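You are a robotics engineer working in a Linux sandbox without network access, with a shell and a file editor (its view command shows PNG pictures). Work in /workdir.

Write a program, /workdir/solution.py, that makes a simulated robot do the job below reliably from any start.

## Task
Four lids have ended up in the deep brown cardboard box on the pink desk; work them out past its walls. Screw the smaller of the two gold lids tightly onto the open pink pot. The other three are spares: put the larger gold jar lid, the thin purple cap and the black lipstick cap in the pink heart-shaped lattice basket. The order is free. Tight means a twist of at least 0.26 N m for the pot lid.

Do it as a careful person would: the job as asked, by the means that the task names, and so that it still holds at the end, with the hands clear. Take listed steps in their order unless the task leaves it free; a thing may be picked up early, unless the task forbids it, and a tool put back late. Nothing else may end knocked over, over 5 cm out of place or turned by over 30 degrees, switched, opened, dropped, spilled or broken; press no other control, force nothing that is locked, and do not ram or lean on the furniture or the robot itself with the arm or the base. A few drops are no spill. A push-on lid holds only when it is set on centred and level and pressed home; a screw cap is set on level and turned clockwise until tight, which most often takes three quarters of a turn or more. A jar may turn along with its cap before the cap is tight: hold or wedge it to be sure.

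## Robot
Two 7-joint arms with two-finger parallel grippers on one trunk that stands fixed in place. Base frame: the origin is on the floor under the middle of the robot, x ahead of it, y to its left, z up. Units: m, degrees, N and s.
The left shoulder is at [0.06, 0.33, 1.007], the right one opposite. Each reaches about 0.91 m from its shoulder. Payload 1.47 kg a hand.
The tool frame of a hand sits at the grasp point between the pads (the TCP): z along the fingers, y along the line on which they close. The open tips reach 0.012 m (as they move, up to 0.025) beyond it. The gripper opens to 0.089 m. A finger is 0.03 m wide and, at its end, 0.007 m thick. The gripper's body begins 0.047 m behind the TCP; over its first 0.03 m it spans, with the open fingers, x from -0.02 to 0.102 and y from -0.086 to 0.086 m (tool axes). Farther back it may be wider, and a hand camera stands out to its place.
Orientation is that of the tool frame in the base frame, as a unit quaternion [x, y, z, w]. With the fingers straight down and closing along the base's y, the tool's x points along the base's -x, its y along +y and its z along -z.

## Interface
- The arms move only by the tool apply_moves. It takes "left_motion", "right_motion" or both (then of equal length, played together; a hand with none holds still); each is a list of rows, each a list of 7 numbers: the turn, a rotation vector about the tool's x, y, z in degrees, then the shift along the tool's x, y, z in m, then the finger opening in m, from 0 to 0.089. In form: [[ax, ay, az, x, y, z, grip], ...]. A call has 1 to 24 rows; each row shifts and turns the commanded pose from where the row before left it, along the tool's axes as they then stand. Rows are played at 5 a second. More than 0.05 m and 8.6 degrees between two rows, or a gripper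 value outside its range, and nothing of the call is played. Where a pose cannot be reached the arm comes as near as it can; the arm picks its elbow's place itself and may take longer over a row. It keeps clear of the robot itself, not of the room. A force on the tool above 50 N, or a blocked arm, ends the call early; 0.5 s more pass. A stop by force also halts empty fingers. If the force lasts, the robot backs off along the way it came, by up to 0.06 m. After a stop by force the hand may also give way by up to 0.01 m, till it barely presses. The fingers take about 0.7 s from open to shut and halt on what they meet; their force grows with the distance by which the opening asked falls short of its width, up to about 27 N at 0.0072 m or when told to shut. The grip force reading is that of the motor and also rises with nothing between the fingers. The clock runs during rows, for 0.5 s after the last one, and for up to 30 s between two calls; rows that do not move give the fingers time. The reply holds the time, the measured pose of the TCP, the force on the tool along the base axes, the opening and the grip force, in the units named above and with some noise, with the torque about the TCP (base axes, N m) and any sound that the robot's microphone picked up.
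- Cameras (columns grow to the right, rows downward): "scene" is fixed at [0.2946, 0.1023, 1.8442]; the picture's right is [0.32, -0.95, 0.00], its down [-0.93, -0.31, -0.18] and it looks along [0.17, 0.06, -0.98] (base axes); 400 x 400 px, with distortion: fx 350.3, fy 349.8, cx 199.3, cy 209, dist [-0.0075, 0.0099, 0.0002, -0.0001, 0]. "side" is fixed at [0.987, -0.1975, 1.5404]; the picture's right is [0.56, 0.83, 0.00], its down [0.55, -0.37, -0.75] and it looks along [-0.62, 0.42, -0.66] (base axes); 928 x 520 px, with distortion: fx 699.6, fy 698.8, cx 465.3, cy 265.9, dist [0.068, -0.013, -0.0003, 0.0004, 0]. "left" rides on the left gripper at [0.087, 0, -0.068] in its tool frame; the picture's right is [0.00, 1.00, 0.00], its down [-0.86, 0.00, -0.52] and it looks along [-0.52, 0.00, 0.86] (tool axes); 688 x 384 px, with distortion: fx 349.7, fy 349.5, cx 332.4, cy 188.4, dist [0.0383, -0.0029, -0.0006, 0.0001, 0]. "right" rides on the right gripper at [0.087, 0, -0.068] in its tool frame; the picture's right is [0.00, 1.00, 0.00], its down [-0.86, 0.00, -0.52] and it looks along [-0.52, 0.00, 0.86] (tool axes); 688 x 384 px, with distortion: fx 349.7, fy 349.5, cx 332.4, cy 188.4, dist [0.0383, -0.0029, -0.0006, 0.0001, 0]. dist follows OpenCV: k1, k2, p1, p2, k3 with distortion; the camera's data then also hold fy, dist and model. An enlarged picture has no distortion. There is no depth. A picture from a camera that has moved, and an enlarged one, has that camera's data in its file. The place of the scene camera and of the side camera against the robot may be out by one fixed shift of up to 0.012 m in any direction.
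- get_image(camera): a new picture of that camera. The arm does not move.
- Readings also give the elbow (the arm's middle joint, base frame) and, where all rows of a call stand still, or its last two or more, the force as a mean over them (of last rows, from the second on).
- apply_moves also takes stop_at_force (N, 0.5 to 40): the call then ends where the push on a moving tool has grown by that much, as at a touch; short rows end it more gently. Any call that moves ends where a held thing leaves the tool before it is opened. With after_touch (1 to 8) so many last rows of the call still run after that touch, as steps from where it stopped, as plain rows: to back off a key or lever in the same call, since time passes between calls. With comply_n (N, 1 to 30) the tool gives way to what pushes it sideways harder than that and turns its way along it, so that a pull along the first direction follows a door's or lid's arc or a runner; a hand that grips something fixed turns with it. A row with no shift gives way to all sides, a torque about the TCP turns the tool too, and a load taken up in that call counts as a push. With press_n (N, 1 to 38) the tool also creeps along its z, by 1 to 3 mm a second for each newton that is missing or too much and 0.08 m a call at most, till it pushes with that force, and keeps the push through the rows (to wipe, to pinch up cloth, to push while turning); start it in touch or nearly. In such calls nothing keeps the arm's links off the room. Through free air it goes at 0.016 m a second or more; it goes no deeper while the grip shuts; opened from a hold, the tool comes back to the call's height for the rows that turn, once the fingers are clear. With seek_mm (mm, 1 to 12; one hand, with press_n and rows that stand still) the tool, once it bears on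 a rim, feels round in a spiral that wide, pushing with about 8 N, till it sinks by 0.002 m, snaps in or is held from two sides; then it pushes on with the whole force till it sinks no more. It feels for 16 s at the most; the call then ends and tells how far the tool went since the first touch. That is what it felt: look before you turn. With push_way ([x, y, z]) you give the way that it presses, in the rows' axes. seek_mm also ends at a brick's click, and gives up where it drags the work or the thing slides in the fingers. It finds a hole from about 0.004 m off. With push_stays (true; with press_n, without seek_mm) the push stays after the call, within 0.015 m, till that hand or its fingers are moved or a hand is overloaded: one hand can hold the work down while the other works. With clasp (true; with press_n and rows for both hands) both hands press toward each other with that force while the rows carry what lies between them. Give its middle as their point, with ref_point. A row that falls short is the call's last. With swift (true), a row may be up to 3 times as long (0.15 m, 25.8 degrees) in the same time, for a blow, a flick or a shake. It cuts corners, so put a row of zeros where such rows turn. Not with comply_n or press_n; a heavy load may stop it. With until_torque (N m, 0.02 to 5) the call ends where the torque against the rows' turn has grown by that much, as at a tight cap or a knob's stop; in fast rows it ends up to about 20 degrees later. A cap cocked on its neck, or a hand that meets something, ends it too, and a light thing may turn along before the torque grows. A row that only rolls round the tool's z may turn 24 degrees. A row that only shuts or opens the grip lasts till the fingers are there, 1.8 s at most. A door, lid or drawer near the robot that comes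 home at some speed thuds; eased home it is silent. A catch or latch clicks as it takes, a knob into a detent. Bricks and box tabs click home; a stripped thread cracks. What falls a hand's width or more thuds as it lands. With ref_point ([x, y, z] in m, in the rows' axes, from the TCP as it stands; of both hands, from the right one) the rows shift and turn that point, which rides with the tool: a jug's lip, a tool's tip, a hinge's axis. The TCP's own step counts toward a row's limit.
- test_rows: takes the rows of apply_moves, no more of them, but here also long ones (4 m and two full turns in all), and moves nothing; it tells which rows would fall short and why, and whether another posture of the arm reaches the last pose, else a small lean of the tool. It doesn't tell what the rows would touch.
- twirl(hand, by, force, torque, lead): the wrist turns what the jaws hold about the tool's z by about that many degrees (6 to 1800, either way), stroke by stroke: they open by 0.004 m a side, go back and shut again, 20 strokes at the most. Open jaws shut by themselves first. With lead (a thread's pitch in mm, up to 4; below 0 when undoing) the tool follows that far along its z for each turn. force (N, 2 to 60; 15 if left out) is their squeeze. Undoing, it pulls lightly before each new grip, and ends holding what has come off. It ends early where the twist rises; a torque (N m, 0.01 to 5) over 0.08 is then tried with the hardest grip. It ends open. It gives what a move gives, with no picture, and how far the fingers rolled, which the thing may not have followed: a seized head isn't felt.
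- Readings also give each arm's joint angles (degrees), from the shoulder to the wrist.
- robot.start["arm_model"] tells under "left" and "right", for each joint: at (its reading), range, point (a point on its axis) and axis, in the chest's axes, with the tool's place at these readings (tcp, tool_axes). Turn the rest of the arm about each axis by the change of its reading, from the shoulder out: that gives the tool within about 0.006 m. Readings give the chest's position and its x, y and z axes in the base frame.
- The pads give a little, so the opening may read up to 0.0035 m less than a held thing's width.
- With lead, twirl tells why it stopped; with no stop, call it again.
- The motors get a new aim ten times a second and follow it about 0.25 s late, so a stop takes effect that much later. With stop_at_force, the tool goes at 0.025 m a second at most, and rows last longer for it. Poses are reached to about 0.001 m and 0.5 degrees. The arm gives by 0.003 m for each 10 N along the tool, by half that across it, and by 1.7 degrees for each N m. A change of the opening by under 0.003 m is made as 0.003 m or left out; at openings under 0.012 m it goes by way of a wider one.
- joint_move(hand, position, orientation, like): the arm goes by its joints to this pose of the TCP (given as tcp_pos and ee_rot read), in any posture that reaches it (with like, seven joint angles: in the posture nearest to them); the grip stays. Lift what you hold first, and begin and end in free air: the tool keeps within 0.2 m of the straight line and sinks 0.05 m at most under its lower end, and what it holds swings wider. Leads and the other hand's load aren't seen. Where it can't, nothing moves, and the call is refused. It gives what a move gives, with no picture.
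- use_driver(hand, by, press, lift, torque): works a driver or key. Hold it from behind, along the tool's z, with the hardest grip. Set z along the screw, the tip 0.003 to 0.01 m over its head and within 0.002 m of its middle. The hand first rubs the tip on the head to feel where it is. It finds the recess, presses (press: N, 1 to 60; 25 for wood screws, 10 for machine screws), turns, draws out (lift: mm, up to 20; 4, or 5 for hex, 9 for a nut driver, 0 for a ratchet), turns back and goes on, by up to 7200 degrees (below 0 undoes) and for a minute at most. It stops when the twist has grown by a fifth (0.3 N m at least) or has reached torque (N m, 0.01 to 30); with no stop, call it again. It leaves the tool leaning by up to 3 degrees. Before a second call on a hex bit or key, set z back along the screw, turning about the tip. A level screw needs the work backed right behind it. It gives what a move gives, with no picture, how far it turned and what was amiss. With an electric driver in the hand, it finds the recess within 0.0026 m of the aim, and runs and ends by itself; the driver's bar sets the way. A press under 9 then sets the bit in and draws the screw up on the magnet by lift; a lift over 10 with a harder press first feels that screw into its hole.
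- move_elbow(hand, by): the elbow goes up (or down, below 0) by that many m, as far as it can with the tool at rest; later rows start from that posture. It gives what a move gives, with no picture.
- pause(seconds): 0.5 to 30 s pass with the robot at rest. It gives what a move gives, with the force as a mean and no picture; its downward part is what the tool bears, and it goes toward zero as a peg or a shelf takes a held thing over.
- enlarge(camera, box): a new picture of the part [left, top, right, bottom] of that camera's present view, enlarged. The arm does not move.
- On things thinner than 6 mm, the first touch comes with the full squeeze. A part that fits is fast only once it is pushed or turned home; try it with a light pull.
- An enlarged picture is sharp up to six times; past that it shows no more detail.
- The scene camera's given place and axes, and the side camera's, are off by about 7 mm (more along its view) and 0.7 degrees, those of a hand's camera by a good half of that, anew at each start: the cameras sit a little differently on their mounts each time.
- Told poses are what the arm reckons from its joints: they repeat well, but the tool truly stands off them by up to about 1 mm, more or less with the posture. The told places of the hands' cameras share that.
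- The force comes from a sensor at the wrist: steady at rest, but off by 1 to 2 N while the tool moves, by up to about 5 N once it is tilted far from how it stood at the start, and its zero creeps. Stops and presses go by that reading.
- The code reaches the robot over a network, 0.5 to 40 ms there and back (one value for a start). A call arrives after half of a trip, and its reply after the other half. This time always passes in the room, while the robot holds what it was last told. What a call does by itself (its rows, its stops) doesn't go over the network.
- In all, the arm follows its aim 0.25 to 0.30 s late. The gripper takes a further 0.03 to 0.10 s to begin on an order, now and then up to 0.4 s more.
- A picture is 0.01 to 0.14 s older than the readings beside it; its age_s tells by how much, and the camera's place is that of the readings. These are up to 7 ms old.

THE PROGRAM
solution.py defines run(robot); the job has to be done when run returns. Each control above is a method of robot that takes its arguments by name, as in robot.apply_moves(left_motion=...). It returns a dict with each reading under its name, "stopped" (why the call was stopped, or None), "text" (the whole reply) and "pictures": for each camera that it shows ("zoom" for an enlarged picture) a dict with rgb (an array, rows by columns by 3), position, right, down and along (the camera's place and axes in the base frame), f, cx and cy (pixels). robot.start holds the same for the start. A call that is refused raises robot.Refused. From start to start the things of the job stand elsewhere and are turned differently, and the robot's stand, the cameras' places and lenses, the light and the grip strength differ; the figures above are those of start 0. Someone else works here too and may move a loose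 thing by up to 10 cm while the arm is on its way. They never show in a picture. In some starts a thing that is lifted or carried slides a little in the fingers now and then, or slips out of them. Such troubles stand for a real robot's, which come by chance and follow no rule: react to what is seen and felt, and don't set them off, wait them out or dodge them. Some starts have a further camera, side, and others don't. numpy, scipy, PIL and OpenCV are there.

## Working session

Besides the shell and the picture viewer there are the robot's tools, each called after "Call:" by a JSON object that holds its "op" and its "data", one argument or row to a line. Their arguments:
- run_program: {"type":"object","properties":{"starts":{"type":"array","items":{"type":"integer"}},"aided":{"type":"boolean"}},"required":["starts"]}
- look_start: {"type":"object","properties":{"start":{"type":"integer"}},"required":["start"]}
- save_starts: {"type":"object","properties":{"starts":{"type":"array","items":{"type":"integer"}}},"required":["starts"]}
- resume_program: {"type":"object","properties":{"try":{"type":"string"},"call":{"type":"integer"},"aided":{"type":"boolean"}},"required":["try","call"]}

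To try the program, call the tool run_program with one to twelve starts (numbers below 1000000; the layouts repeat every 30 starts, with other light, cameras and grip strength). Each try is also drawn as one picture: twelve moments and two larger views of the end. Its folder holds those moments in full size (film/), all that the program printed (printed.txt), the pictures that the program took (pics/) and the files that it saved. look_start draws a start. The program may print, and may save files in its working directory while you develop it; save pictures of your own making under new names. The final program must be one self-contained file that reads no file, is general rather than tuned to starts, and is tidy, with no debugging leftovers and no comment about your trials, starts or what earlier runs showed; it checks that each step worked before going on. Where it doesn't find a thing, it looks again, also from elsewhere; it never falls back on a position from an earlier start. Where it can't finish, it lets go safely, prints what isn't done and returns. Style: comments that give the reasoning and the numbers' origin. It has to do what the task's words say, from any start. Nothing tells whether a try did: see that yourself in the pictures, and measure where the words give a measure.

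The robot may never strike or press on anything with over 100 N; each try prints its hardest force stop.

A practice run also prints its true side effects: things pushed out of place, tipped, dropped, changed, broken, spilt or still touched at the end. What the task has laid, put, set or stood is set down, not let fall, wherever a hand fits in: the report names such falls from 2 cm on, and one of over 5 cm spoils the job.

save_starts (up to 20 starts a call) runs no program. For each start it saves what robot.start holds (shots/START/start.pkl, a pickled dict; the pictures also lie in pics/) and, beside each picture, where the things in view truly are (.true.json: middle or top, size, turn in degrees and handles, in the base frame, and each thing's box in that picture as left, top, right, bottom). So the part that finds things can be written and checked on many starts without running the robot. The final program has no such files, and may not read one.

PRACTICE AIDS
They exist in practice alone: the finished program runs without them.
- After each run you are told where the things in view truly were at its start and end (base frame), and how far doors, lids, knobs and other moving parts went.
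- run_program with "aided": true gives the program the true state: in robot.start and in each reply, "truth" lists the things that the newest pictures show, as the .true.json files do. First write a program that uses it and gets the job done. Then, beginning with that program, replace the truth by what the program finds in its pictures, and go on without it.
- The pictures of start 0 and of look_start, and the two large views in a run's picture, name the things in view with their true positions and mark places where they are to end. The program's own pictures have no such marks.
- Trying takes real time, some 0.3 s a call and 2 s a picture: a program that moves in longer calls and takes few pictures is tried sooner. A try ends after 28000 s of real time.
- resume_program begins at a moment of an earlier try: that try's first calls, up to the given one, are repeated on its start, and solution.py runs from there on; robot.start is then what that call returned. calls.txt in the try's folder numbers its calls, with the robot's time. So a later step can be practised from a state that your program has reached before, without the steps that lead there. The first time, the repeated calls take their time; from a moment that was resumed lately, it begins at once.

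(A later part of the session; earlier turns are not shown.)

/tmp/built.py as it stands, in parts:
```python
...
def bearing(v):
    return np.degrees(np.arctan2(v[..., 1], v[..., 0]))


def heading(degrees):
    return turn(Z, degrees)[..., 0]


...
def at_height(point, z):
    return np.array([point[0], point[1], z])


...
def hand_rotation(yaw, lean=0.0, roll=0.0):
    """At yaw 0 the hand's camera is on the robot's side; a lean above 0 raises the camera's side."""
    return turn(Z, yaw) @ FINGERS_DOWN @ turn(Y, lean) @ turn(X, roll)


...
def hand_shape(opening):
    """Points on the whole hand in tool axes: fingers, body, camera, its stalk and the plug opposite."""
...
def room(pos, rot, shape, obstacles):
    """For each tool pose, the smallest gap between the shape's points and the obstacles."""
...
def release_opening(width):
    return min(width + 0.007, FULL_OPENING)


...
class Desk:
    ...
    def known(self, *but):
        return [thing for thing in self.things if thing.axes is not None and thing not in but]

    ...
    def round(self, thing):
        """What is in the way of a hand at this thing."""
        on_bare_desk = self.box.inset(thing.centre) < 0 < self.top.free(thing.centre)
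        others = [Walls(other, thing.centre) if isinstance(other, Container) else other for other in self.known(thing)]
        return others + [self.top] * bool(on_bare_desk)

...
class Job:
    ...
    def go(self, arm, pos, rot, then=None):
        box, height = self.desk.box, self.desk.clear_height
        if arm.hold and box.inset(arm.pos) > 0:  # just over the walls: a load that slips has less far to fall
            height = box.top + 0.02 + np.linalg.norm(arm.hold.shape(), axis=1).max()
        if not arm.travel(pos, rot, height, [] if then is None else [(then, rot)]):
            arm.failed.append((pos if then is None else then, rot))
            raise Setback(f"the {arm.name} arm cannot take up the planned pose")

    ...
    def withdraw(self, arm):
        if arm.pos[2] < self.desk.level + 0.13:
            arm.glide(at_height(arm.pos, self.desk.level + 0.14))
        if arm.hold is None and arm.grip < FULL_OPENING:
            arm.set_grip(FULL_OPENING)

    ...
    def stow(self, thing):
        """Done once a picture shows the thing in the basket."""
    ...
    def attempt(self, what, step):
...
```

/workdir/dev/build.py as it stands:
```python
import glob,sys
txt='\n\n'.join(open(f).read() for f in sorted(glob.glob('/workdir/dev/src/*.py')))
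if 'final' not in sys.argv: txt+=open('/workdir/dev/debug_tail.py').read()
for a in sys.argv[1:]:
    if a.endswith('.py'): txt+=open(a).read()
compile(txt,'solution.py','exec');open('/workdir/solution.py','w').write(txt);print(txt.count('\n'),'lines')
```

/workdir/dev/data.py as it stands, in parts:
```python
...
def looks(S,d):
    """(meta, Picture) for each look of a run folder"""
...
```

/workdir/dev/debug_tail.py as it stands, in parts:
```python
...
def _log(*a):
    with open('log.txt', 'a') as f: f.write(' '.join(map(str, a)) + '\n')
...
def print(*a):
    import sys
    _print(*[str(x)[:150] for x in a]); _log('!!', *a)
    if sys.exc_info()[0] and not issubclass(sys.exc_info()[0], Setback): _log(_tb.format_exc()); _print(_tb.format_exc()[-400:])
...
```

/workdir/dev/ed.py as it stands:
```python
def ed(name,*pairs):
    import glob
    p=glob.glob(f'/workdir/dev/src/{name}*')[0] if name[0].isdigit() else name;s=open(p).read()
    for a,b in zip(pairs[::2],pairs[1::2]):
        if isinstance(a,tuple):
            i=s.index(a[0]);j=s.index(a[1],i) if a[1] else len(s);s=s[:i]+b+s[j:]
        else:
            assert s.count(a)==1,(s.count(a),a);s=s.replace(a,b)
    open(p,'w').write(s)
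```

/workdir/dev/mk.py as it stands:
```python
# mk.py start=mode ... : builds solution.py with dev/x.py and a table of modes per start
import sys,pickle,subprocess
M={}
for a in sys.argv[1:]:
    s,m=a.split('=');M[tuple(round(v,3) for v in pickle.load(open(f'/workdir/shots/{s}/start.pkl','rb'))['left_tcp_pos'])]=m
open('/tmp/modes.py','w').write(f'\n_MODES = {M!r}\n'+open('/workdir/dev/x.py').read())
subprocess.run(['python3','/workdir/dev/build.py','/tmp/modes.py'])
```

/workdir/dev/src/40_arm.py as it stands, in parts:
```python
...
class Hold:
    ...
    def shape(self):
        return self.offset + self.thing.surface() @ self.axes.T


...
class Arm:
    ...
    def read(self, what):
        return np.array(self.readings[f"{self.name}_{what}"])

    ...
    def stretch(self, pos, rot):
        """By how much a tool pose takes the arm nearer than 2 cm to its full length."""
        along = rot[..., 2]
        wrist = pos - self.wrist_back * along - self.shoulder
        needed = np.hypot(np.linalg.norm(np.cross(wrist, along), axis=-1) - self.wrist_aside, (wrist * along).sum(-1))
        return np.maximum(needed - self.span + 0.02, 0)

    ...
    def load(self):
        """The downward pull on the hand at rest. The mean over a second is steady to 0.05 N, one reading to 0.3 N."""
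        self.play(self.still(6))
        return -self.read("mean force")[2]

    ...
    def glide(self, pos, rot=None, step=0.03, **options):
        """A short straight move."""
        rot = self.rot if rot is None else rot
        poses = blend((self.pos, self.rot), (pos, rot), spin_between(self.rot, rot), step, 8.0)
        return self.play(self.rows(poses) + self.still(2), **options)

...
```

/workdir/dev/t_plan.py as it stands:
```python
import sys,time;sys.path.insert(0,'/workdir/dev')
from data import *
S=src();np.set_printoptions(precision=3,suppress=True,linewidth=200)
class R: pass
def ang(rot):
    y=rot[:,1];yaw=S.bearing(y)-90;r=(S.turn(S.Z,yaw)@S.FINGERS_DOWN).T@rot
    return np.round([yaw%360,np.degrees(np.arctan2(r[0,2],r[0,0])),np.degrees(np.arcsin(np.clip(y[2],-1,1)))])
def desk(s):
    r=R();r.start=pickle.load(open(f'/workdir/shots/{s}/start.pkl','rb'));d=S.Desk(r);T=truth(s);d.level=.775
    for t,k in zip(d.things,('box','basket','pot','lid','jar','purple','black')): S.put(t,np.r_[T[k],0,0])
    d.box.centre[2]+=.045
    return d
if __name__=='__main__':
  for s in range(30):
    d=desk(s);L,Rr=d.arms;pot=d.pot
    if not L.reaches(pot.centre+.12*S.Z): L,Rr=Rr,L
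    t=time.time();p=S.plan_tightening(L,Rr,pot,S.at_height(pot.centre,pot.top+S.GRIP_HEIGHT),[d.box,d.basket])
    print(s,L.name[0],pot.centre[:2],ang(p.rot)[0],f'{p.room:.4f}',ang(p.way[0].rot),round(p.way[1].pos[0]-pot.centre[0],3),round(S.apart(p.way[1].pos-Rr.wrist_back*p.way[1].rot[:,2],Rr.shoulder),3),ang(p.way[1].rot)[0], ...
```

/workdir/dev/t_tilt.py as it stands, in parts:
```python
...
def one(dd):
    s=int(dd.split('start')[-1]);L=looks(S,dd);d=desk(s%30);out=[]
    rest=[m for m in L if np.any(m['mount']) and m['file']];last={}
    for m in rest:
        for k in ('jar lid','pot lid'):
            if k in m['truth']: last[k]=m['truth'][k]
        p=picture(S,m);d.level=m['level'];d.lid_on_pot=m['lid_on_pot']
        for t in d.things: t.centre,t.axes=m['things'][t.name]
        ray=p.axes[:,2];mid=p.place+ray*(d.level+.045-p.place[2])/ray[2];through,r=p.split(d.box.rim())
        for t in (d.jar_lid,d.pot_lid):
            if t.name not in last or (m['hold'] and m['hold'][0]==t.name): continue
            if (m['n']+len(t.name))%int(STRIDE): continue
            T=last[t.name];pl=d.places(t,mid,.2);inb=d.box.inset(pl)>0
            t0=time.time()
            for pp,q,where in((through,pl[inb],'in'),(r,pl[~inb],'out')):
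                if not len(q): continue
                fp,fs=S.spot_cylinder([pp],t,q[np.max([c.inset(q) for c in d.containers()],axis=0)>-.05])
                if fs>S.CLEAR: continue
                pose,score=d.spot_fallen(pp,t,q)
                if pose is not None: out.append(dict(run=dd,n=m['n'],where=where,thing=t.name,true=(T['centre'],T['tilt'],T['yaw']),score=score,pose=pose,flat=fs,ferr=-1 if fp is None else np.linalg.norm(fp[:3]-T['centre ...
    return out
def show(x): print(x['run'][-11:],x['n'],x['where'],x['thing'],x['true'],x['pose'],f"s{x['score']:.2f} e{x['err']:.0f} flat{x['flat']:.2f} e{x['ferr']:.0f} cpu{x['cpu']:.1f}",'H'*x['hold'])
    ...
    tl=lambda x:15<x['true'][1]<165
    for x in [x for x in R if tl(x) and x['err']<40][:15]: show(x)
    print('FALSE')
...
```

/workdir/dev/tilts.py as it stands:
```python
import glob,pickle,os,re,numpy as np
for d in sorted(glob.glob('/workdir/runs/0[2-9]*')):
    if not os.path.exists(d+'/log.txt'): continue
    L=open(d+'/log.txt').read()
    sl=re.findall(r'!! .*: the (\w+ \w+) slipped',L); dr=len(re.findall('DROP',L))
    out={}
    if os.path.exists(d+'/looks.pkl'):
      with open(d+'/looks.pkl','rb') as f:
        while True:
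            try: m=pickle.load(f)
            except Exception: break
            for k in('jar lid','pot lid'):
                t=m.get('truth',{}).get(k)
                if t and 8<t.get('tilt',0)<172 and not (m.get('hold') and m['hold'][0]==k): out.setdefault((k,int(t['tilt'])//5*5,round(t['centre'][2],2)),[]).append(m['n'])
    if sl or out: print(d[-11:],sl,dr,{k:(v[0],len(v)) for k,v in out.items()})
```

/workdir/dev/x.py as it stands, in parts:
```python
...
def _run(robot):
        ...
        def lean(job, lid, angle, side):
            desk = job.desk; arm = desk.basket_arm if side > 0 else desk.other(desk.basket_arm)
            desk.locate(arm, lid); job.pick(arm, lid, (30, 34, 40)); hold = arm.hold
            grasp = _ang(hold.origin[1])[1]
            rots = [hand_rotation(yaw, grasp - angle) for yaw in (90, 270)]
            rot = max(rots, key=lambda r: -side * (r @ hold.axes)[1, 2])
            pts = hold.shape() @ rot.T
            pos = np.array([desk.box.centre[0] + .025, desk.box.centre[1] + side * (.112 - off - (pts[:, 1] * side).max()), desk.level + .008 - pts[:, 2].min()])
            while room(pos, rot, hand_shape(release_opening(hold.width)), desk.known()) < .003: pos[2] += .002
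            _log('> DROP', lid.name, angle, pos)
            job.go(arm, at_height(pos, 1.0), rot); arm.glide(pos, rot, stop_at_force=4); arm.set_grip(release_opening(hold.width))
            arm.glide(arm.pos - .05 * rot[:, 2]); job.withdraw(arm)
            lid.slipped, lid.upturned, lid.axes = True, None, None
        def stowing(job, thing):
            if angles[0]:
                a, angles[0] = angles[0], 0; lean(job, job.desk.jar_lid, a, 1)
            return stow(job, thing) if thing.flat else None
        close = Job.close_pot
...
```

```bash
cd /workdir; grep -n "^!!\|^> stow\|^> let_go\|plan_stowing\|plan_flat\|STOP\|see jar\|sound\|heard" runs/042_start83/log.txt | sed -e 's/T\[.*STOP/STOP/' | cut -c1-170 | sed -n '8,50p'; python3 - <<'EOF'
import pickle
with open('/workdir/runs/042_start83/looks.pkl','rb') as f:
    while True:
        try: m=pickle.load(f)
        except EOFError: break
        t=m['truth'].get('jar lid')
        if m['n']>50 and t: print(m['n'],t['centre'],t.get('tilt'),t.get('yaw'),m['things']['jar lid'][0])
EOF
```

```text
50:   see jar lid [0.5099 0.1049 0.7799 0.     0.    ] score 0.16 ERR [-211.1 -299.1  -40.1] tilt 90 yaw -124.0
51:   see jar lid [ 0.6625 -0.0385  0.7839  0.      0.    ] score 0.46 ERR [ -58.5 -442.5  -36.1] tilt 90 yaw -124.0
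52:   see jar lid [0.5139 0.0884 0.7799 0.     0.    ] score 0.46 ERR [-207.1 -315.6  -40.1] tilt 90 yaw -124.0
53:   see jar lid [0.6172 0.0567 0.7839 0.     0.    ] score 0.17 ERR [-103.8 -347.3  -36.1] tilt 90 yaw -124.0
54:   see jar lid [0.5246 0.1232 0.7799 0.     0.    ] score 0.13 ERR [-196.4 -280.8  -40.1] tilt 90 yaw -124.0
55:   see jar lid [0.5374 0.043  0.7839 0.     0.    ] score 0.25 ERR [-183.6 -361.   -36.1] tilt 90 yaw -124.0
56:   see jar lid [0.5683 0.1026 0.7799 0.     0.    ] score 0.43 ERR [-152.7 -301.4  -40.1] tilt 90 yaw -124.0
57:   see jar lid [ 0.6422 -0.0469  0.7839  0.      0.    ] score 0.26 ERR [ -78.8 -450.9  -36.1] tilt 90 yaw -124.0
58:   see jar lid [ 0.7149 -0.1016  0.7799  0.      0.    ] score 0.25 ERR [  -6.1 -505.6  -40.1] tilt 90 yaw -124.0
59:   see jar lid [ 0.6391 -0.0452  0.7839  0.      0.    ] score 0.28 ERR [ -81.9 -449.2  -36.1] tilt 90 yaw -124.0
60:   see jar lid [ 0.5417 -0.0832  0.7799  0.      0.    ] score 0.19 ERR [-179.3 -487.2  -40.1] tilt 90 yaw -124.0
61:   see jar lid [ 0.6408 -0.043   0.7839  0.      0.    ] score 0.37 ERR [ -80.2 -447.   -36.1] tilt 90 yaw -124.0
62:   see jar lid [ 0.6696 -0.0649  0.7799  0.      0.    ] score 0.40 ERR [ -51.4 -468.9  -40.1] tilt 90 yaw -124.0
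63:   see jar lid [ 0.6625 -0.0476  0.7839  0.      0.    ] score 0.29 ERR [ -58.5 -451.6  -36.1] tilt 90 yaw -124.0
64:   see jar lid [ 0.7056 -0.0681  0.7799  0.      0.    ] score 0.30 ERR [ -15.4 -472.1  -40.1] tilt 90 yaw -124.0
65:   see jar lid [ 0.6412 -0.0476  0.7839  0.      0.    ] score 0.28 ERR [ -79.8 -451.6  -36.1] tilt 90 yaw -124.0
66:   see jar lid [ 0.7256 -0.0529  0.7799  0.      0.    ] score 0.05 ERR [   4.6 -456.9  -40.1] tilt 90 yaw -124.0
67:   see jar lid [ 0.6407 -0.0497  0.7839  0.      0.    ] score 0.40 ERR [ -80.3 -453.7  -36.1] tilt 90 yaw -124.0
68:   see jar lid [ 0.6944 -0.0594  0.7799  0.      0.    ] score 0.54 ERR [ -26.6 -463.4  -40.1] tilt 90 yaw -124.0
69:   see jar lid [ 0.6591 -0.0475  0.7839  0.      0.    ] score 0.33 ERR [ -61.9 -451.5  -36.1] tilt 90 yaw -124.0
70:   see jar lid [ 0.5625 -0.0626  0.7799  0.      0.    ] score 0.28 ERR [-158.5 -466.6  -40.1] tilt 90 yaw -124.0
146:> stow  jar lid
159:   see jar lid [ 0.6571 -0.0313  0.7839  0.      0.    ] score 0.27 ERR [ -63.9 -435.2  -36.1] tilt 90 yaw -124.0
160:   see jar lid [ 0.6762 -0.2216  0.7799  0.      0.    ] score 0.21 ERR [ -44.8 -625.6  -40.1] tilt 90 yaw -124.0
164:   see jar lid [ 0.6599 -0.0468  0.7839  0.      0.    ] score 0.30 ERR [ -61.1 -450.8  -36.1] tilt 90 yaw -124.0
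165:   see jar lid [0.7008 0.2158 0.7799 0.     0.    ] score 0.28 ERR [ -20.2 -188.2  -40.1] tilt 90 yaw -124.0
168:   see jar lid None score 0.00 
169:   see jar lid [0.6697 0.1208 0.7799 0.     0.    ] score 0.20 ERR [ -51.3 -283.2  -40.1] tilt 90 yaw -124.0
172:   see jar lid None score 0.00 
173:   see jar lid [0.7138 0.4071 0.7839 0.     0.    ] score 0.15 ERR [ -7.2   3.1 -36.1] tilt 90 yaw -124.0
175:> stow  purple cap
198:    plan_stowing [0.696  0.346  0.8555] [346.   0.   1.] room 0.0030 w0.0 None
204:  #89 t258.7 apply l n16 {'stop_at_force': 3.0} p[0.6978, 0.3449, 0.8519] a[346.   1.   1.] F[0.2, 0.0, -0.1] STOP stopped in row 11 (left hand): the force on the too
205:> let_go  left
214:   see jar lid [  0.7143   0.4075   0.8182 -34.      93.    ] score 0.26 ERR [-19.7   8.5  -1.8] tilt 112 yaw -58.0
215:   see jar lid None score 0.00 
216:   see jar lid [0.7309 0.4054 0.7839 0.     0.    ] score 0.46 ERR [ -3.1   6.4 -36.1] tilt 112 yaw -58.0
217:> stow  lipstick cap
238:    plan_stowing [0.6998 0.4241 0.8289] [360.   0.  -0.] room 0.0030 w0.0 None
245:  #114 t308.6 apply l n16 {'stop_at_force': 3.0} p[0.7008, 0.4241, 0.8257] a[360.   0.  -0.] F[-0.1, -0.2, 0.3] STOP stopped in row 10 (left hand): the force on the t
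246:> let_go  left
262:   see jar lid [   0.7326    0.4106    0.8175 -177.       68.    ] score 0.00 ERR [-0.4 -0.4 -1.5] tilt 112 yaw -49.0
263:   see jar lid None score 0.00 
52 [0.721, 0.404, 0.82] 90 -124.0 None
57 [0.721, 0.404, 0.82] 90 -124.0 None
60 [0.721, 0.404, 0.82] 90 -124.0 None
63 [0.721, 0.404, 0.82] 90 -124.0 None
66 [0.721, 0.404, 0.82] 90 -124.0 None
69 [0.721, 0.404, 0.82] 90 -124.0 None
72 [0.721, 0.404, 0.82] 90 -124.0 [0.720625   0.404375   0.81826342]
75 [0.721, 0.404, 0.82] 90 -124.0 [0.720375   0.404125   0.81818516]
78 [0.721, 0.404, 0.82] 90 -124.0 [0.720375   0.404125   0.81818516]
86 [0.721, 0.404, 0.82] 90 -124.0 [0.720375   0.404125   0.81818516]
96 [0.734, 0.399, 0.82] 112 -58.0 [0.720375   0.404125   0.81818516]
99 [0.734, 0.399, 0.82] 112 -58.0 [0.732375   0.399375   0.81751178]
102 [0.734, 0.399, 0.82] 112 -58.0 [0.732375   0.399375   0.81751178]
111 [0.734, 0.399, 0.82] 112 -58.0 [0.732375   0.399375   0.81751178]
121 [0.733, 0.411, 0.819] 112 -49.0 [0.732375   0.399375   0.81751178]
124 [0.733, 0.411, 0.819] 112 -49.0 [0.732375   0.399375   0.81751178]
127 [0.733, 0.411, 0.819] 112 -49.0 [0.731625   0.411      0.81751178]
130 [0.733, 0.411, 0.819] 112 -49.0 [0.73325    0.41125    0.81751178]
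133 [0.733, 0.411, 0.819] 112 -49.0 [0.73325    0.41125    0.81751178]
136 [0.733, 0.411, 0.819] 112 -49.0 [0.733      0.411125   0.81751178]
```

```bash
cd /workdir; python3 - <<'EOF'
import sys;sys.path.insert(0,'dev')
from ed import ed
ed('/workdir/dev/x.py',("            rots = [hand_rotation(yaw, grasp - angle)","            _log('> DROP', lid.name, angle"),'''            options = []
            for yaw in (0, 90, 180, 270):
                rot = hand_rotation(yaw, grasp - angle); out = -heading(bearing((rot @ hold.axes)[:, 2])).round(); pts = hold.shape() @ rot.T
                for along in (0, -.02, .02, -.04, .04):
                    pos = desk.box.centre + out * (np.abs(out[:2]) @ desk.box.INNER - .002 - (pts @ out).max()) + along * np.cross(Z, out)
                    pos[2] = desk.level + .005 - pts[:, 2].min()
                    while room(pos, rot, hand_shape(release_opening(hold.width)), desk.known()) < .002 or room(pos, rot, hold.shape(), [t for t in desk.known() if t is not desk.box]) < .002: pos[2] += .002
                    options.append((pos[2] + 10 * arm.stretch(pos, rot) + 10 * arm.stretch(at_height(pos, .93), rot), pos, rot))
            _, pos, rot = min(options, key=lambda o: o[0])
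''',"job.go(arm, at_height(pos, 1.0), rot)","job.go(arm, at_height(pos, .93), rot)",
'''            if angles[0]:
                a, angles[0] = angles[0], 0; lean(''','''            if angles[0]:
                for cap in job.desk.caps: job.attempt('cap', lambda: stow(job, cap))
                a, angles[0] = angles[0], 0; lean(''',
"            arm.glide(arm.pos - .05 * rot[:, 2]); job.withdraw(arm)","            arm.glide(arm.pos + .03 * Z); job.withdraw(arm)")
EOF
python3 dev/mk.py 0=lean6060 3=lean5070 2=lean7050 9=lean6565
```

```text
2112 lines
```

Call:
{"op": "run_program", "data": {
  "starts": [0,3,2,9],
  "aided": true
}}

```text
start 0: the program ran to its end; ended at 666 s after 338 calls; force stops 0; side effects: none; picture: runs/043_start0/film.png
truly, at the start (base frame, m): rose balm pot middle [0.397, -0.086, 0.797], turned 96.0 degrees; jar lid middle [0.595, 0.07, 0.786], turned -90.0 degrees; lattice basket top [0.663, 0.387, 0.779], turned -90.0 degrees; lipstick cap middle [0.535, 0.02, 0.8], turned -90.0 degrees; marker cap middle [0.525, 0.08, 0.808], turned -90.0 degrees; gold hair clip middle [0.395, 0.232, 0.78], turned -2.0 degrees; finger ring middle [0.479, 0.251, 0.798], turned -79.0 degrees; finger ring middle [0.477, 0.282, 0.798], turned -84.0 degrees; finger ring middle [0.477, 0.313, 0.798], turned -93.0 degrees; finger ring middle [0.522, 0.257, 0.798], turned -82.0 degrees; finger ring middle [0.518, 0.284, 0.798], turned -81.0 degrees; finger ring middle [0.477, 0.344, 0.798], turned -94.0 degrees; finger ring middle [0.519, 0.314, 0.798], turned -80.0 degrees; finger ring middle [0.475, 0.371, 0.798], turned -78.0 degrees; ring tray middle [0.496, 0.329, 0.791], turned -87.0 degrees; finger ring middle [0.514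, 0.347, 0.798], turned -79.0 degrees
truly, at the end (base frame, m): rose balm pot middle [0.396, -0.085, 0.797], turned 96.0 degrees; jar lid middle [0.665, 0.404, 0.836], turned -11.0 degrees; lattice basket top [0.661, 0.388, 0.779], turned -90.0 degrees; lipstick cap middle [0.658, 0.423, 0.8], turned 78.0 degrees; marker cap middle [0.655, 0.367, 0.808], turned 61.0 degrees; finger ring middle [0.477, 0.344, 0.798], turned -94.0 degrees; finger ring middle [0.477, 0.313, 0.798], turned -93.0 degrees; finger ring middle [0.475, 0.371, 0.798], turned -78.0 degrees; finger ring middle [0.477, 0.282, 0.798], turned -84.0 degrees; finger ring middle [0.471, 0.402, 0.798], turned -88.0 degrees; finger ring middle [0.479, 0.251, 0.798], turned -79.0 degrees; gold hair clip middle [0.395, 0.232, 0.78], turned -2.0 degrees; finger ring middle [0.514, 0.347, 0.798], turned -79.0 degrees; finger ring middle [0.512, 0.372, 0.798], turned -92.0 degrees; finger ring middle [0.519, 0.314, 0.798], turned -80.0 degrees; finger ring middle [0.518, 0.284, 0.798], turned -81.0 degrees
truly, parts that move: pink desk upper left drawer slides from 0 (shut) to 220 (open) mm: 0 at the start, 0 to 0 on the way, 0 at the end; card terminal ok key slides from 0 (shut) to 3 (open) mm: -0 at the start, -0 to -0 on the way, -0 at the end; calculator seven key slides from 0 (shut) to 3 (open) mm: -0 at the start, -0 to -0 on the way, -0 at the end; calculator clear key slides from 0 (shut) to 3 (open) mm: -0 at the start, -0 to -0 on the way, -0 at the end; calculator one key slides from 0 (shut) to 3 (open) mm: -0 at the start, -0 to -0 on the way, -0 at the end; calculator four key slides from 0 (shut) to 3 (open) mm: -0 at the start, -0 to -0 on the way, -0 at the end; calculator zero key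 slides from 0 (shut) to 3 (open) mm: -0 at the start, -0 to -0 on the way, -0 at the end; calculator two key slides from 0 (shut) to 3 (open) mm: -0 at the start, -0 to -0 on the way, -0 at the end
screw the lid onto the pot: the fingertips did not come down on the pot lid
screw the lid onto the pot: the fingertips did not come down on the pot lid
the pot lid is screwed on with a twist of 0.00 N m

start 3: the program ran to its end; ended at 480 s after 265 calls; force stops 0; side effects: none; picture: runs/043_start3/film.png
truly, at the start (base frame, m): rose balm pot middle [0.367, 0.03, 0.797], turned -108.0 degrees; jar lid middle [0.545, 0.07, 0.786], turned -90.0 degrees; lattice basket top [0.613, 0.387, 0.779], turned -90.0 degrees; lipstick cap middle [0.485, 0.02, 0.8], turned -90.0 degrees; marker cap middle [0.475, 0.08, 0.808], turned -90.0 degrees; finger ring middle [0.429, 0.251, 0.798], turned -79.0 degrees; finger ring middle [0.427, 0.282, 0.798], turned -84.0 degrees; finger ring middle [0.427, 0.313, 0.798], turned -93.0 degrees; finger ring middle [0.468, 0.284, 0.798], turned -81.0 degrees; finger ring middle [0.472, 0.257, 0.798], turned -82.0 degrees; finger ring middle [0.427, 0.344, 0.798], turned -94.0 degrees; finger ring middle [0.469, 0.314, 0.798], turned -80.0 degrees; finger ring middle [0.425, 0.371, 0.798], turned -78.0 degrees; finger ring middle [0.464, 0.347, 0.798], turned -79.0 degrees; gold hair clip middle [0.345, 0.232, 0.78], turned -2.0 degrees; ring tray middle [0.446, 0.329, 0.791], turned -87.0 degrees
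truly, at the end (base frame, m): rose balm pot middle [0.367, 0.03, 0.797], turned -107.0 degrees; jar lid middle [0.614, 0.423, 0.813], turned -102.0 degrees; lattice basket top [0.61, 0.387, 0.779], turned -91.0 degrees; lipstick cap middle [0.604, 0.351, 0.8], turned 36.0 degrees; marker cap middle [0.606, 0.44, 0.809], turned 69.0 degrees; finger ring middle [0.427, 0.344, 0.798], turned -94.0 degrees; finger ring middle [0.427, 0.313, 0.798], turned -93.0 degrees; finger ring middle [0.425, 0.371, 0.798], turned -78.0 degrees; finger ring middle [0.427, 0.282, 0.798], turned -84.0 degrees; finger ring middle [0.421, 0.402, 0.798], turned -88.0 degrees; finger ring middle [0.429, 0.251, 0.798], turned -79.0 degrees; finger ring middle [0.464, 0.347, 0.798], turned -79.0 degrees; finger ring middle [0.462, 0.372, 0.798], turned -92.0 degrees; finger ring middle [0.469, 0.314, 0.798], turned -80.0 degrees; finger ring middle [0.468, 0.284, 0.798], turned -81.0 degrees; finger ring middle [0.463, 0.404, 0.798], turned -86.0 degrees
truly, parts that move: card terminal ok key slides from 0 (shut) to 3 (open) mm: -0 at the start, -0 to -0 on the way, -0 at the end; calculator seven key slides from 0 (shut) to 3 (open) mm: -0 at the start, -0 to -0 on the way, -0 at the end; calculator clear key slides from 0 (shut) to 3 (open) mm: -0 at the start, -0 to -0 on the way, -0 at the end; calculator one key slides from 0 (shut) to 3 (open) mm: -0 at the start, -0 to -0 on the way, -0 at the end; calculator four key slides from 0 (shut) to 3 (open) mm: -0 at the start, -0 to -0 on the way, -0 at the end; calculator zero key slides from 0 (shut) to 3 (open) mm: -0 at the start, -0 to -0 on the way, -0 at the end; calculator two key slides from 0 (shut) to 3 (open) mm: -0 at the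 start, -0 to -0 on the way, -0 at the end; calculator five key slides from 0 (shut) to 3 (open) mm: -0 at the start, -0 to -0 on the way, -0 at the end
put the jar lid in the basket: the jar lid slipped out of the fingers
the pot lid is screwed on with a twist of 0.00 N m

start 2: the program ran to its end; ended at 537 s after 286 calls; force stops 0; side effects: none; picture: runs/043_start2/film.png
truly, at the start (base frame, m): rose balm pot middle [0.407, -0.121, 0.797], turned -46.0 degrees; jar lid middle [0.595, 0.02, 0.786], turned -90.0 degrees; lattice basket top [0.663, 0.337, 0.779], turned -90.0 degrees; lipstick cap middle [0.535, -0.03, 0.8], turned -90.0 degrees; marker cap middle [0.525, 0.03, 0.808], turned -90.0 degrees; gold hair clip middle [0.395, 0.182, 0.78], turned -2.0 degrees; finger ring middle [0.479, 0.202, 0.798], turned -79.0 degrees; finger ring middle [0.477, 0.232, 0.798], turned -84.0 degrees; open mailing box middle [0.57, -0.03, 0.82], turned -90.0 degrees; finger ring middle [0.477, 0.263, 0.798], turned -93.0 degrees; finger ring middle [0.477, 0.294, 0.798], turned -94.0 degrees; finger ring middle [0.522, 0.207, 0.798], turned -82.0 degrees; finger ring middle [0.518, 0.234, 0.798], turned -81.0 degrees; finger ring middle [0.475, 0.321, 0.798], turned -78.0 degrees; pot lid middle [0.6, -0.09, 0.786], turned -90.0 degrees; finger ring middle [0.519, 0.264, 0.798], turned -80.0 degrees
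truly, at the end (base frame, m): rose balm pot middle [0.407, -0.121, 0.797], turned -46.0 degrees; jar lid middle [0.665, 0.354, 0.815], turned -39.0 degrees; lattice basket top [0.657, 0.338, 0.779], turned -90.0 degrees; lipstick cap middle [0.649, 0.373, 0.8], turned 99.0 degrees; marker cap middle [0.635, 0.314, 0.809], turned 72.0 degrees; finger ring middle [0.471, 0.352, 0.798], turned -88.0 degrees; finger ring middle [0.475, 0.321, 0.798], turned -78.0 degrees; finger ring middle [0.477, 0.294, 0.798], turned -94.0 degrees; finger ring middle [0.477, 0.263, 0.798], turned -93.0 degrees; pot lid middle [0.407, -0.121, 0.819], turned 137.0 degrees; finger ring middle [0.477, 0.232, 0.798], turned -84.0 degrees; finger ring middle [0.512, 0.322, 0.798], turned -92.0 degrees; finger ring middle [0.513, 0.355, 0.798], turned -86.0 degrees; finger ring middle [0.513, 0.297, 0.798], turned -79.0 degrees; finger ring middle [0.479, 0.202, 0.798], turned -79.0 degrees; ring tray middle [0.496, 0.279, 0.791], turned -87.0 degrees
truly, parts that move: card terminal ok key slides from 0 (shut) to 3 (open) mm: -0 at the start, -0 to -0 on the way, -0 at the end; calculator seven key slides from 0 (shut) to 3 (open) mm: -0 at the start, -0 to -0 on the way, -0 at the end; calculator clear key slides from 0 (shut) to 3 (open) mm: -0 at the start, -0 to -0 on the way, -0 at the end; calculator one key slides from 0 (shut) to 3 (open) mm: -0 at the start, -0 to -0 on the way, -0 at the end; calculator four key slides from 0 (shut) to 3 (open) mm: -0 at the start, -0 to -0 on the way, -0 at the end; calculator zero key slides from 0 (shut) to 3 (open) mm: -0 at the start, -0 to -0 on the way, -0 at the end; calculator two key slides from 0 (shut) to 3 (open) mm: -0 at the start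, -0 to -0 on the way, -0 at the end; calculator five key slides from 0 (shut) to 3 (open) mm: -0 at the start, -0 to -0 on the way, -0 at the end
screw the lid onto the pot: the fingertips did not come down on the pot lid
the pot lid is screwed on with a twist of 0.00 N m

start 9: the program ran to its end; ended at 533 s after 286 calls; force stops 0; side effects: none; picture: runs/043_start9/film.png
truly, at the start (base frame, m): rose balm pot middle [0.376, -0.036, 0.797], turned 148.0 degrees; jar lid middle [0.545, 0.07, 0.786], turned -90.0 degrees; lattice basket top [0.613, 0.387, 0.779], turned -90.0 degrees; lipstick cap middle [0.485, 0.02, 0.8], turned -90.0 degrees; marker cap middle [0.475, 0.08, 0.808], turned -90.0 degrees; finger ring middle [0.429, 0.251, 0.798], turned -79.0 degrees; gold hair clip middle [0.345, 0.232, 0.78], turned -2.0 degrees; finger ring middle [0.427, 0.282, 0.798], turned -84.0 degrees; finger ring middle [0.472, 0.257, 0.798], turned -82.0 degrees; finger ring middle [0.427, 0.313, 0.798], turned -93.0 degrees; finger ring middle [0.468, 0.284, 0.798], turned -81.0 degrees; finger ring middle [0.469, 0.314, 0.798], turned -80.0 degrees; finger ring middle [0.427, 0.344, 0.798], turned -94.0 degrees; ring tray middle [0.446, 0.329, 0.791], turned -87.0 degrees; finger ring middle [0.464, 0.347, 0.798], turned -79.0 degrees; finger ring middle [0.425, 0.371, 0.798], turned -78.0 degrees
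truly, at the end (base frame, m): rose balm pot middle [0.377, -0.035, 0.797], turned 148.0 degrees; jar lid middle [0.616, 0.402, 0.796], turned 10.0 degrees; lattice basket top [0.614, 0.387, 0.779], turned -91.0 degrees; lipstick cap middle [0.608, 0.352, 0.8], turned 89.0 degrees; marker cap middle [0.603, 0.439, 0.787], turned 61.0 degrees; finger ring middle [0.427, 0.344, 0.798], turned -94.0 degrees; finger ring middle [0.427, 0.313, 0.798], turned -93.0 degrees; finger ring middle [0.425, 0.371, 0.798], turned -78.0 degrees; finger ring middle [0.427, 0.282, 0.798], turned -84.0 degrees; finger ring middle [0.421, 0.402, 0.798], turned -88.0 degrees; finger ring middle [0.429, 0.251, 0.798], turned -79.0 degrees; finger ring middle [0.464, 0.347, 0.798], turned -79.0 degrees; finger ring middle [0.462, 0.372, 0.798], turned -92.0 degrees; finger ring middle [0.469, 0.314, 0.798], turned -80.0 degrees; finger ring middle [0.468, 0.284, 0.798], turned -81.0 degrees; finger ring middle [0.463, 0.404, 0.798], turned -86.0 degrees
truly, parts that move: card terminal ok key slides from 0 (shut) to 3 (open) mm: -0 at the start, -0 to -0 on the way, -0 at the end; calculator seven key slides from 0 (shut) to 3 (open) mm: -0 at the start, -0 to -0 on the way, -0 at the end; calculator clear key slides from 0 (shut) to 3 (open) mm: -0 at the start, -0 to -0 on the way, -0 at the end; calculator one key slides from 0 (shut) to 3 (open) mm: -0 at the start, -0 to -0 on the way, -0 at the end; calculator four key slides from 0 (shut) to 3 (open) mm: -0 at the start, -0 to -0 on the way, -0 at the end; calculator zero key slides from 0 (shut) to 3 (open) mm: -0 at the start, -0 to -0 on the way, -0 at the end; calculator two key slides from 0 (shut) to 3 (open) mm: -0 at the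 start, -0 to -0 on the way, -0 at the end; calculator five key slides from 0 (shut) to 3 (open) mm: -0 at the start, -0 to -0 on the way, -0 at the end
screw the lid onto the pot: the fingertips did not come down on the pot lid
the pot lid is screwed on with a twist of 0.00 N m
```

```bash
cd /workdir; python3 dev/tilts.py | grep 043; for s in 0 3 2 9; do echo == $s; awk '/DROP/{f=1} f' runs/043_start$s/log.txt | grep  "DROP\|^!!\|plan_flatt\|^> slide\|^> take\|^> turn_over\|STOP\|tilt [1-9][0-9] " | sed -e 's/ F\[.*STOP.*/ STOP/' | cut -c1-150 | awk '!/see/ || (c++%3==0)' | head -32; done
```

```text
/043_start0 [] 2 {('jar lid', 55, 0.82): (130, 2), ('jar lid', 150, 0.84): (187, 29), ('pot lid', 55, 0.81): (225, 12), ('pot lid', 45, 0.81): (276, 4)}
/043_start2 [] 2 {('jar lid', 65, 0.82): (131, 2), ('jar lid', 125, 0.81): (188, 15), ('pot lid', 45, 0.81): (228, 4)}
/043_start3 ['jar lid'] 2 {('jar lid', 45, 0.81): (159, 13), ('pot lid', 65, 0.81): (196, 2)}
/043_start9 [] 2 {('jar lid', 60, 0.82): (129, 2), ('jar lid', 165, 0.8): (180, 15), ('pot lid', 60, 0.81): (217, 4)}
== 0
> DROP jar lid 60 [0.5702 0.0921 0.8261]
   see jar lid [0.5643 0.1204 0.786  0.     0.    ] score 0.52 ERR [ -4.7  12.4 -31. ] tilt 57 yaw 155.0
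> slide  left jar lid 
    plan_flattening [0.5727 0.118  0.8802] [90.  5.  0.] room 0.0033 w0.0 [-0.005  -0.0567  0.    ]
  #136 t234.0 apply l n18 {'stop_at_force': 3.0} p[0.5722, 0.1191, 0.8803] a[90.  5.  0.] STOP
> slide  left jar lid 
  #149 t266.6 apply l n19 {'stop_at_force': 3.0} p[0.5651, 0.0315, 0.8066] a[214.  -0.  -0.] STOP
  #162 t292.0 apply l n11 {'stop_at_force': 3.0} p[0.5964, 0.045, 0.7976] a[222.  32.   0.] STOP
> take  left jar lid 
  #170 t309.4 apply l n7 {'stop_at_force': 3.0} p[0.6516, 0.3955, 0.8669] a[360.   1.   0.] STOP
  #175 t319.6 apply l n7 {'stop_at_force': 3.0} p[0.6543, 0.3968, 0.8681] a[346.   9.  11.] STOP
  #181 t332.3 apply l n16 {'stop_at_force': 3.0} p[0.6512, 0.4005, 0.8618] a[  1.  -4. -12.] STOP
> slide  right pot lid 
  #198 t366.4 apply r n19 {'stop_at_force': 3.0} p[0.5911, -0.0419, 0.8178] a[270.  -0.  -0.] STOP
  #211 t390.1 apply r n12 {'stop_at_force': 3.0} p[0.5957, -0.0361, 0.8025] a[135.  36.   0.] STOP
> take  right pot lid 
> DROP pot lid 60 [0.5695 0.094  0.8229]
> slide  right pot lid 
   see pot lid [0.5611 0.1223 0.7861 0.     0.    ] score 0.74 ERR [ -4.9   9.3 -21.9] tilt 57 yaw -149.0
   see pot lid [0.5645 0.1215 0.7861 0.     0.    ] score 0.80 ERR [ -1.5   8.5 -21.9] tilt 57 yaw -149.0
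  #236 t447.3 apply r n5 {'stop_at_force': 3.0} p[0.5653, 0.1066, 0.8538] a[90.  5.  0.] STOP
!! screw the lid onto the pot: the fingertips did not come down on the pot lid
> slide  right pot lid 
   see pot lid [0.6448 0.0532 0.7861 0.     0.    ] score 0.10 ERR [ 78.8 -61.8 -20.9] tilt 56 yaw -145.0
   see pot lid [0.5698 0.1227 0.7861 0.     0.    ] score 0.11 ERR [  3.8   7.7 -20.9] tilt 56 yaw -145.0
  #252 t485.0 apply r n5 {'stop_at_force': 3.0} p[0.5663, 0.1115, 0.8612] a[270.   0.   0.] STOP
!! screw the lid onto the pot: the fingertips did not come down on the pot lid
   see pot lid [0.5655 0.1192 0.7861 0.     0.    ] score 0.76 ERR [ -0.5   4.2 -20.9] tilt 55 yaw -144.0
> slide  right pot lid 
   see pot lid [  0.565    0.1144   0.8093 -96.      62.    ] score 0.96 ERR [-1.  -0.6  2.3] tilt 55 yaw -144.0
    plan_flattening [0.5741 0.1131 0.8645] [120.   5.   0.] room 0.0030 w0.0 [-0.0044 -0.0421  0.    ]
  #269 t520.9 apply r n18 {'stop_at_force': 3.0} p[0.5732, 0.1112, 0.8592] a[120.   5.   0.] STOP
== 3
> DROP jar lid 50 [0.5567 0.039  0.8246]
  #121 t195.6 apply l n24  p[0.5519, 0.051, 0.9331] a[ 82. -11. -18.] STOP
!! put the jar lid in the basket: the jar lid slipped out of the fingers
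> slide  left jar lid 
  #131 t220.8 apply l n19 {'stop_at_force': 3.0} p[0.5112, 0.0535, 0.8169] a[156.   0.  -0.] STOP
  #144 t245.4 apply l n11 {'stop_at_force': 3.0} p[0.5362, 0.0549, 0.7967] a[226.  32.   0.] STOP
> take  left jar lid 
  #153 t264.5 apply l n16 {'stop_at_force': 3.0} p[0.5997, 0.3978, 0.8519] a[357.   0.  12.] STOP
   see jar lid [   0.6159    0.4136    0.785  -164.6193    0.    ] score 0.00 ERR [  1.9  -9.4 -28. ] tilt 46 yaw -102.0
> slide  right pot lid 
  #170 t299.0 apply r n18 {'stop_at_force': 3.0} p[0.5423, -0.0434, 0.8176] a[270.   0.  -0.] STOP
  #183 t324.0 apply r n11 {'stop_at_force': 3.0} p[0.5475, -0.0338, 0.802] a[138.  34.  -0.] STOP
> take  right pot lid 
> DROP pot lid 70 [0.5205 0.0962 0.8189]
   see pot lid [0.5157 0.1274 0.7856 0.     0.    ] score 0.64 ERR [ -0.3   9.4 -23.4] tilt 67 yaw -157.0
> slide  right pot lid 
    plan_flattening [0.5162 0.1166 0.8649] [90.  5.  0.] room 0.0035 w0.0 [-0.0022 -0.0423  0.    ]
  #202 t366.3 apply r n18 {'stop_at_force': 3.0} p[0.5184, 0.1176, 0.8649] a[91.  5.  0.] STOP
> slide  right pot lid 
  #215 t396.8 apply r n19 {'stop_at_force': 3.0} p[0.5156, 0.0696, 0.8067] a[270.  -0.   0.] STOP
  #228 t420.9 apply r n11 {'stop_at_force': 3.0} p[0.52, 0.068, 0.7966] a[125.  -0.   0.] STOP
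> take  right pot lid 
> turn_over  right
> take  left pot lid 
  #248 t455.6 apply l n12 {'stop_at_force': 3.0} p[0.3678, 0.0304, 0.8433] a[221.   0.   0.] STOP
  #253 t462.4 apply l n8 {'stop_at_force': 3.0} p[0.3663, 0.0312, 0.8421] a[221.   0.   0.] STOP
  #258 t469.3 apply l n8 {'stop_at_force': 3.0} p[0.3649, 0.0297, 0.838] a[221.   0.  -0.] STOP
!! the pot lid is screwed on with a twist of 0.00 N m
== 2
> DROP jar lid 70 [0.5702 0.0469 0.825 ]
   see jar lid [0.5833 0.0839 0.7855 0.     0.    ] score 0.45 ERR [  7.3  19.9 -33.5] tilt 68 yaw 159.0
> slide  left jar lid 
    plan_flattening [0.5748 0.0682 0.8844] [90.  5.  0.] room 0.0038 w0.0 [ 0.003  -0.0569  0.    ]
  #137 t233.1 apply l n19 {'stop_at_force': 3.0} p[0.5742, 0.0657, 0.884] a[90.  5.  0.] STOP
> slide  left jar lid 
  #150 t265.5 apply l n19 {'stop_at_force': 3.0} p[0.5718, -0.0003, 0.806] a[235.   0.  -0.] STOP
  #163 t291.3 apply l n12 {'stop_at_force': 3.0} p[0.5897, 0.0012, 0.7972] a[227.  32.   0.] STOP
> take  left jar lid 
  #171 t308.5 apply l n7 {'stop_at_force': 3.0} p[0.6471, 0.3463, 0.8654] a[360.  -0.  -1.] STOP
  #176 t319.1 apply l n7 {'stop_at_force': 3.0} p[0.6493, 0.346, 0.8685] a[343.  13.  11.] STOP
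  #182 t331.7 apply l n16 {'stop_at_force': 3.0} p[0.6446, 0.3489, 0.8647] a[  1.  -6. -12.] STOP
   see purple cap [   0.6365    0.3174    0.808  -266.4485    0.    ] score 0.00 ERR [ 1.5  3.4 -1. ] tilt 27 yaw 72.0
> slide  right pot lid 
  #199 t367.1 apply r n19 {'stop_at_force': 3.0} p[0.5928, -0.0922, 0.8171] a[270.   0.  -0.] STOP
  #212 t391.6 apply r n12 {'stop_at_force': 3.0} p[0.5975, -0.0852, 0.8019] a[135.  38.  -0.] STOP
> take  right pot lid 
> DROP pot lid 50 [ 0.6136 -0.0304  0.8237]
> slide  right pot lid 
   see pot lid [ 0.636  -0.0322  0.7854  0.      0.    ] score 0.69 ERR [  6.   -2.2 -19.6] tilt 45 yaw 124.0
    plan_flattening [ 0.633  -0.031   0.8605] [0. 5. 0.] room 0.0076 w0.0 [-0.0423  0.0022  0.    ]
   see pot lid [   0.6317   -0.0301    0.807  -183.       53.    ] score 0.90 ERR [ 1.7 -0.1  2. ] tilt 45 yaw 124.0
!! screw the lid onto the pot: the fingertips did not come down on the pot lid
> slide  right pot lid 
  #255 t486.4 apply r n19 {'stop_at_force': 3.0} p[0.6165, -0.0295, 0.8172] a[174.  -0.   0.] STOP
  #269 t512.3 apply r n12 {'stop_at_force': 3.0} p[0.6187, -0.0295, 0.7968] a[358.   0.   0.] STOP
> take  right pot lid 
  #278 t524.7 apply r n12 {'stop_at_force': 3.0} p[0.4085, -0.1208, 0.8366] a[356.   0.   0.] STOP
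!! the pot lid is screwed on with a twist of 0.00 N m
== 9
> DROP jar lid 65 [0.5204 0.094  0.8255]
   see jar lid [0.515  0.1272 0.7854 0.     0.    ] score 0.50 ERR [ -5.   16.2 -33.6] tilt 63 yaw 159.0
> slide  left jar lid 
    plan_flattening [0.5223 0.118  0.8825] [90.  5.  0.] room 0.0043 w0.0 [-0.003  -0.0569  0.    ]
  #135 t229.4 apply l n18 {'stop_at_force': 3.0} p[0.5217, 0.1192, 0.8831] a[90.  5.  0.] STOP
> slide  left jar lid 
  #148 t260.4 apply l n18 {'stop_at_force': 3.0} p[0.5213, 0.0386, 0.8063] a[167.  -0.   0.] STOP
  #161 t284.6 apply l n12 {'stop_at_force': 3.0} p[0.5411, 0.0469, 0.7974] a[225.  32.   0.] STOP
> take  left jar lid 
  #169 t301.6 apply l n7 {'stop_at_force': 3.0} p[0.6026, 0.3998, 0.8658] a[357.  -1.  11.] STOP
  #174 t312.2 apply l n6 {'stop_at_force': 3.0} p[0.6042, 0.3969, 0.872] a[ 10.   2. -12.] STOP
   see purple cap [0.59   0.4448 0.8082 0.     0.    ] score 0.68 ERR [-13.    5.8  21.2] tilt 90 yaw 61.0
> slide  right pot lid 
  #191 t346.9 apply r n18 {'stop_at_force': 3.0} p[0.5415, -0.0421, 0.8171] a[270.   0.  -0.] STOP
  #204 t371.3 apply r n12 {'stop_at_force': 3.0} p[0.547, -0.0348, 0.8018] a[137.  34.   0.] STOP
> take  right pot lid 
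> DROP pot lid 65 [0.5196 0.0961 0.8208]
> slide  right pot lid 
  #222 t410.2 apply r n5 {'stop_at_force': 3.0} p[0.5179, 0.106, 0.8528] a[90.  5. -0.] STOP
!! screw the lid onto the pot: the fingertips did not come down on the pot lid
   see pot lid [0.5132 0.1253 0.7855 0.     0.    ] score 0.68 ERR [ -1.8   7.3 -23.5] tilt 63 yaw -150.0
> slide  right pot lid 
    plan_flattening [0.5219 0.1141 0.8641] [120.   5.   0.] room 0.0031 w0.0 [-0.0015 -0.0423  0.    ]
  #233 t433.7 apply r n18 {'stop_at_force': 3.0} p[0.5225, 0.1145, 0.8639] a[120.   5.  -0.] STOP
> slide  right pot lid 
  #246 t464.0 apply r n19 {'stop_at_force': 3.0} p[0.5144, 0.0611, 0.8061] a[270.  -0.   0.] STOP
  #259 t488.2 apply r n11 {'stop_at_force': 3.0} p[0.5171, 0.0592, 0.7963] a[129.  -0.  -0.] STOP
> take  right pot lid 
> turn_over  right
> take  left pot lid 
  #279 t523.0 apply l n12 {'stop_at_force': 3.0} p[0.3764, -0.0346, 0.8434] a[206.   0.   0.] STOP
!! the pot lid is screwed on with a twist of 0.00 N m
```

```bash
cd /workdir; sed -e 's/if fs>S.CLEAR: continue/if fs<.3: continue/' -e 's/T=last\[t.name\];/T=last[t.name]\n            if S.apart(np.array(T["centre"]),mid)>.1 or m["hold"] or d.box.inset(np.array(T["centre"]))<0: continue\n            /' -e 's/((through,pl\[inb\],.in.),(r,pl\[~inb\],.out.))/((through,pl[inb],"in"),)/' dev/t_tilt.py > dev/t_tilt2.py
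python3 - <<'EOF'
s=open('/workdir/dev/t_tilt2.py').read()
i=s.index("    for x in [x for x in R if tl(x)")
s=s[:i]+'''    print(sorted([(round(float(x['flat']),2),round(float(x['score']),2),int(x['err'])) for x in R if tl(x)]))
    F=[x for x in R if not tl(x) and x['pose'][4]>15];print('FALSE',len(F),sum(not tl(x) for x in R))
    for x in sorted([x for x in F if x['score']>.8],key=lambda x:x['flat']-x['score'])[:14]: show(x)
'''
open('/workdir/dev/t_tilt2.py','w').write(s)
EOF
export OMP_NUM_THREADS=1; time timeout 400 python3 dev/t_tilt2.py 1 '043_*' '040_start8[37]'
```

```text
141 TILTED
[(0.45, 0.96, 0), (0.5, 0.97, 1), (0.52, 0.98, 1), (0.56, 0.99, 1), (0.6, 1.0, 1), (0.63, 0.98, 0), (0.66, 1.0, 0), (0.66, 1.0, 1), (0.69, 0.96, 3), (0.69, 0.98, 1), (0.71, 1.0, 2), (0.72, 0.98, 1), (0.72, 0.98, 1), (0.72, 1.0, 1), (0.73, 0.98, 1), (0.74, 0.99, 13), (0.74, 1.0, 6), (0.75, 0.98, 0), (0.75, 1.0, 1), (0.77, 0.98, 1), (0.78, 1.0, 0), (0.8, 1.0, 1), (0.81, 0.98, 1), (0.81, 0.98, 2), (0.81, 0.99, 1), (0.81, 1.0, 1), (0.9, 0.98, 2), (0.9, 0.99, 0), (0.93, 0.99, 0), (0.96, 0.99, 2)]
FALSE 46 111
real	3m53.678s
user	7m12.798s
sys	0m2.659s
```

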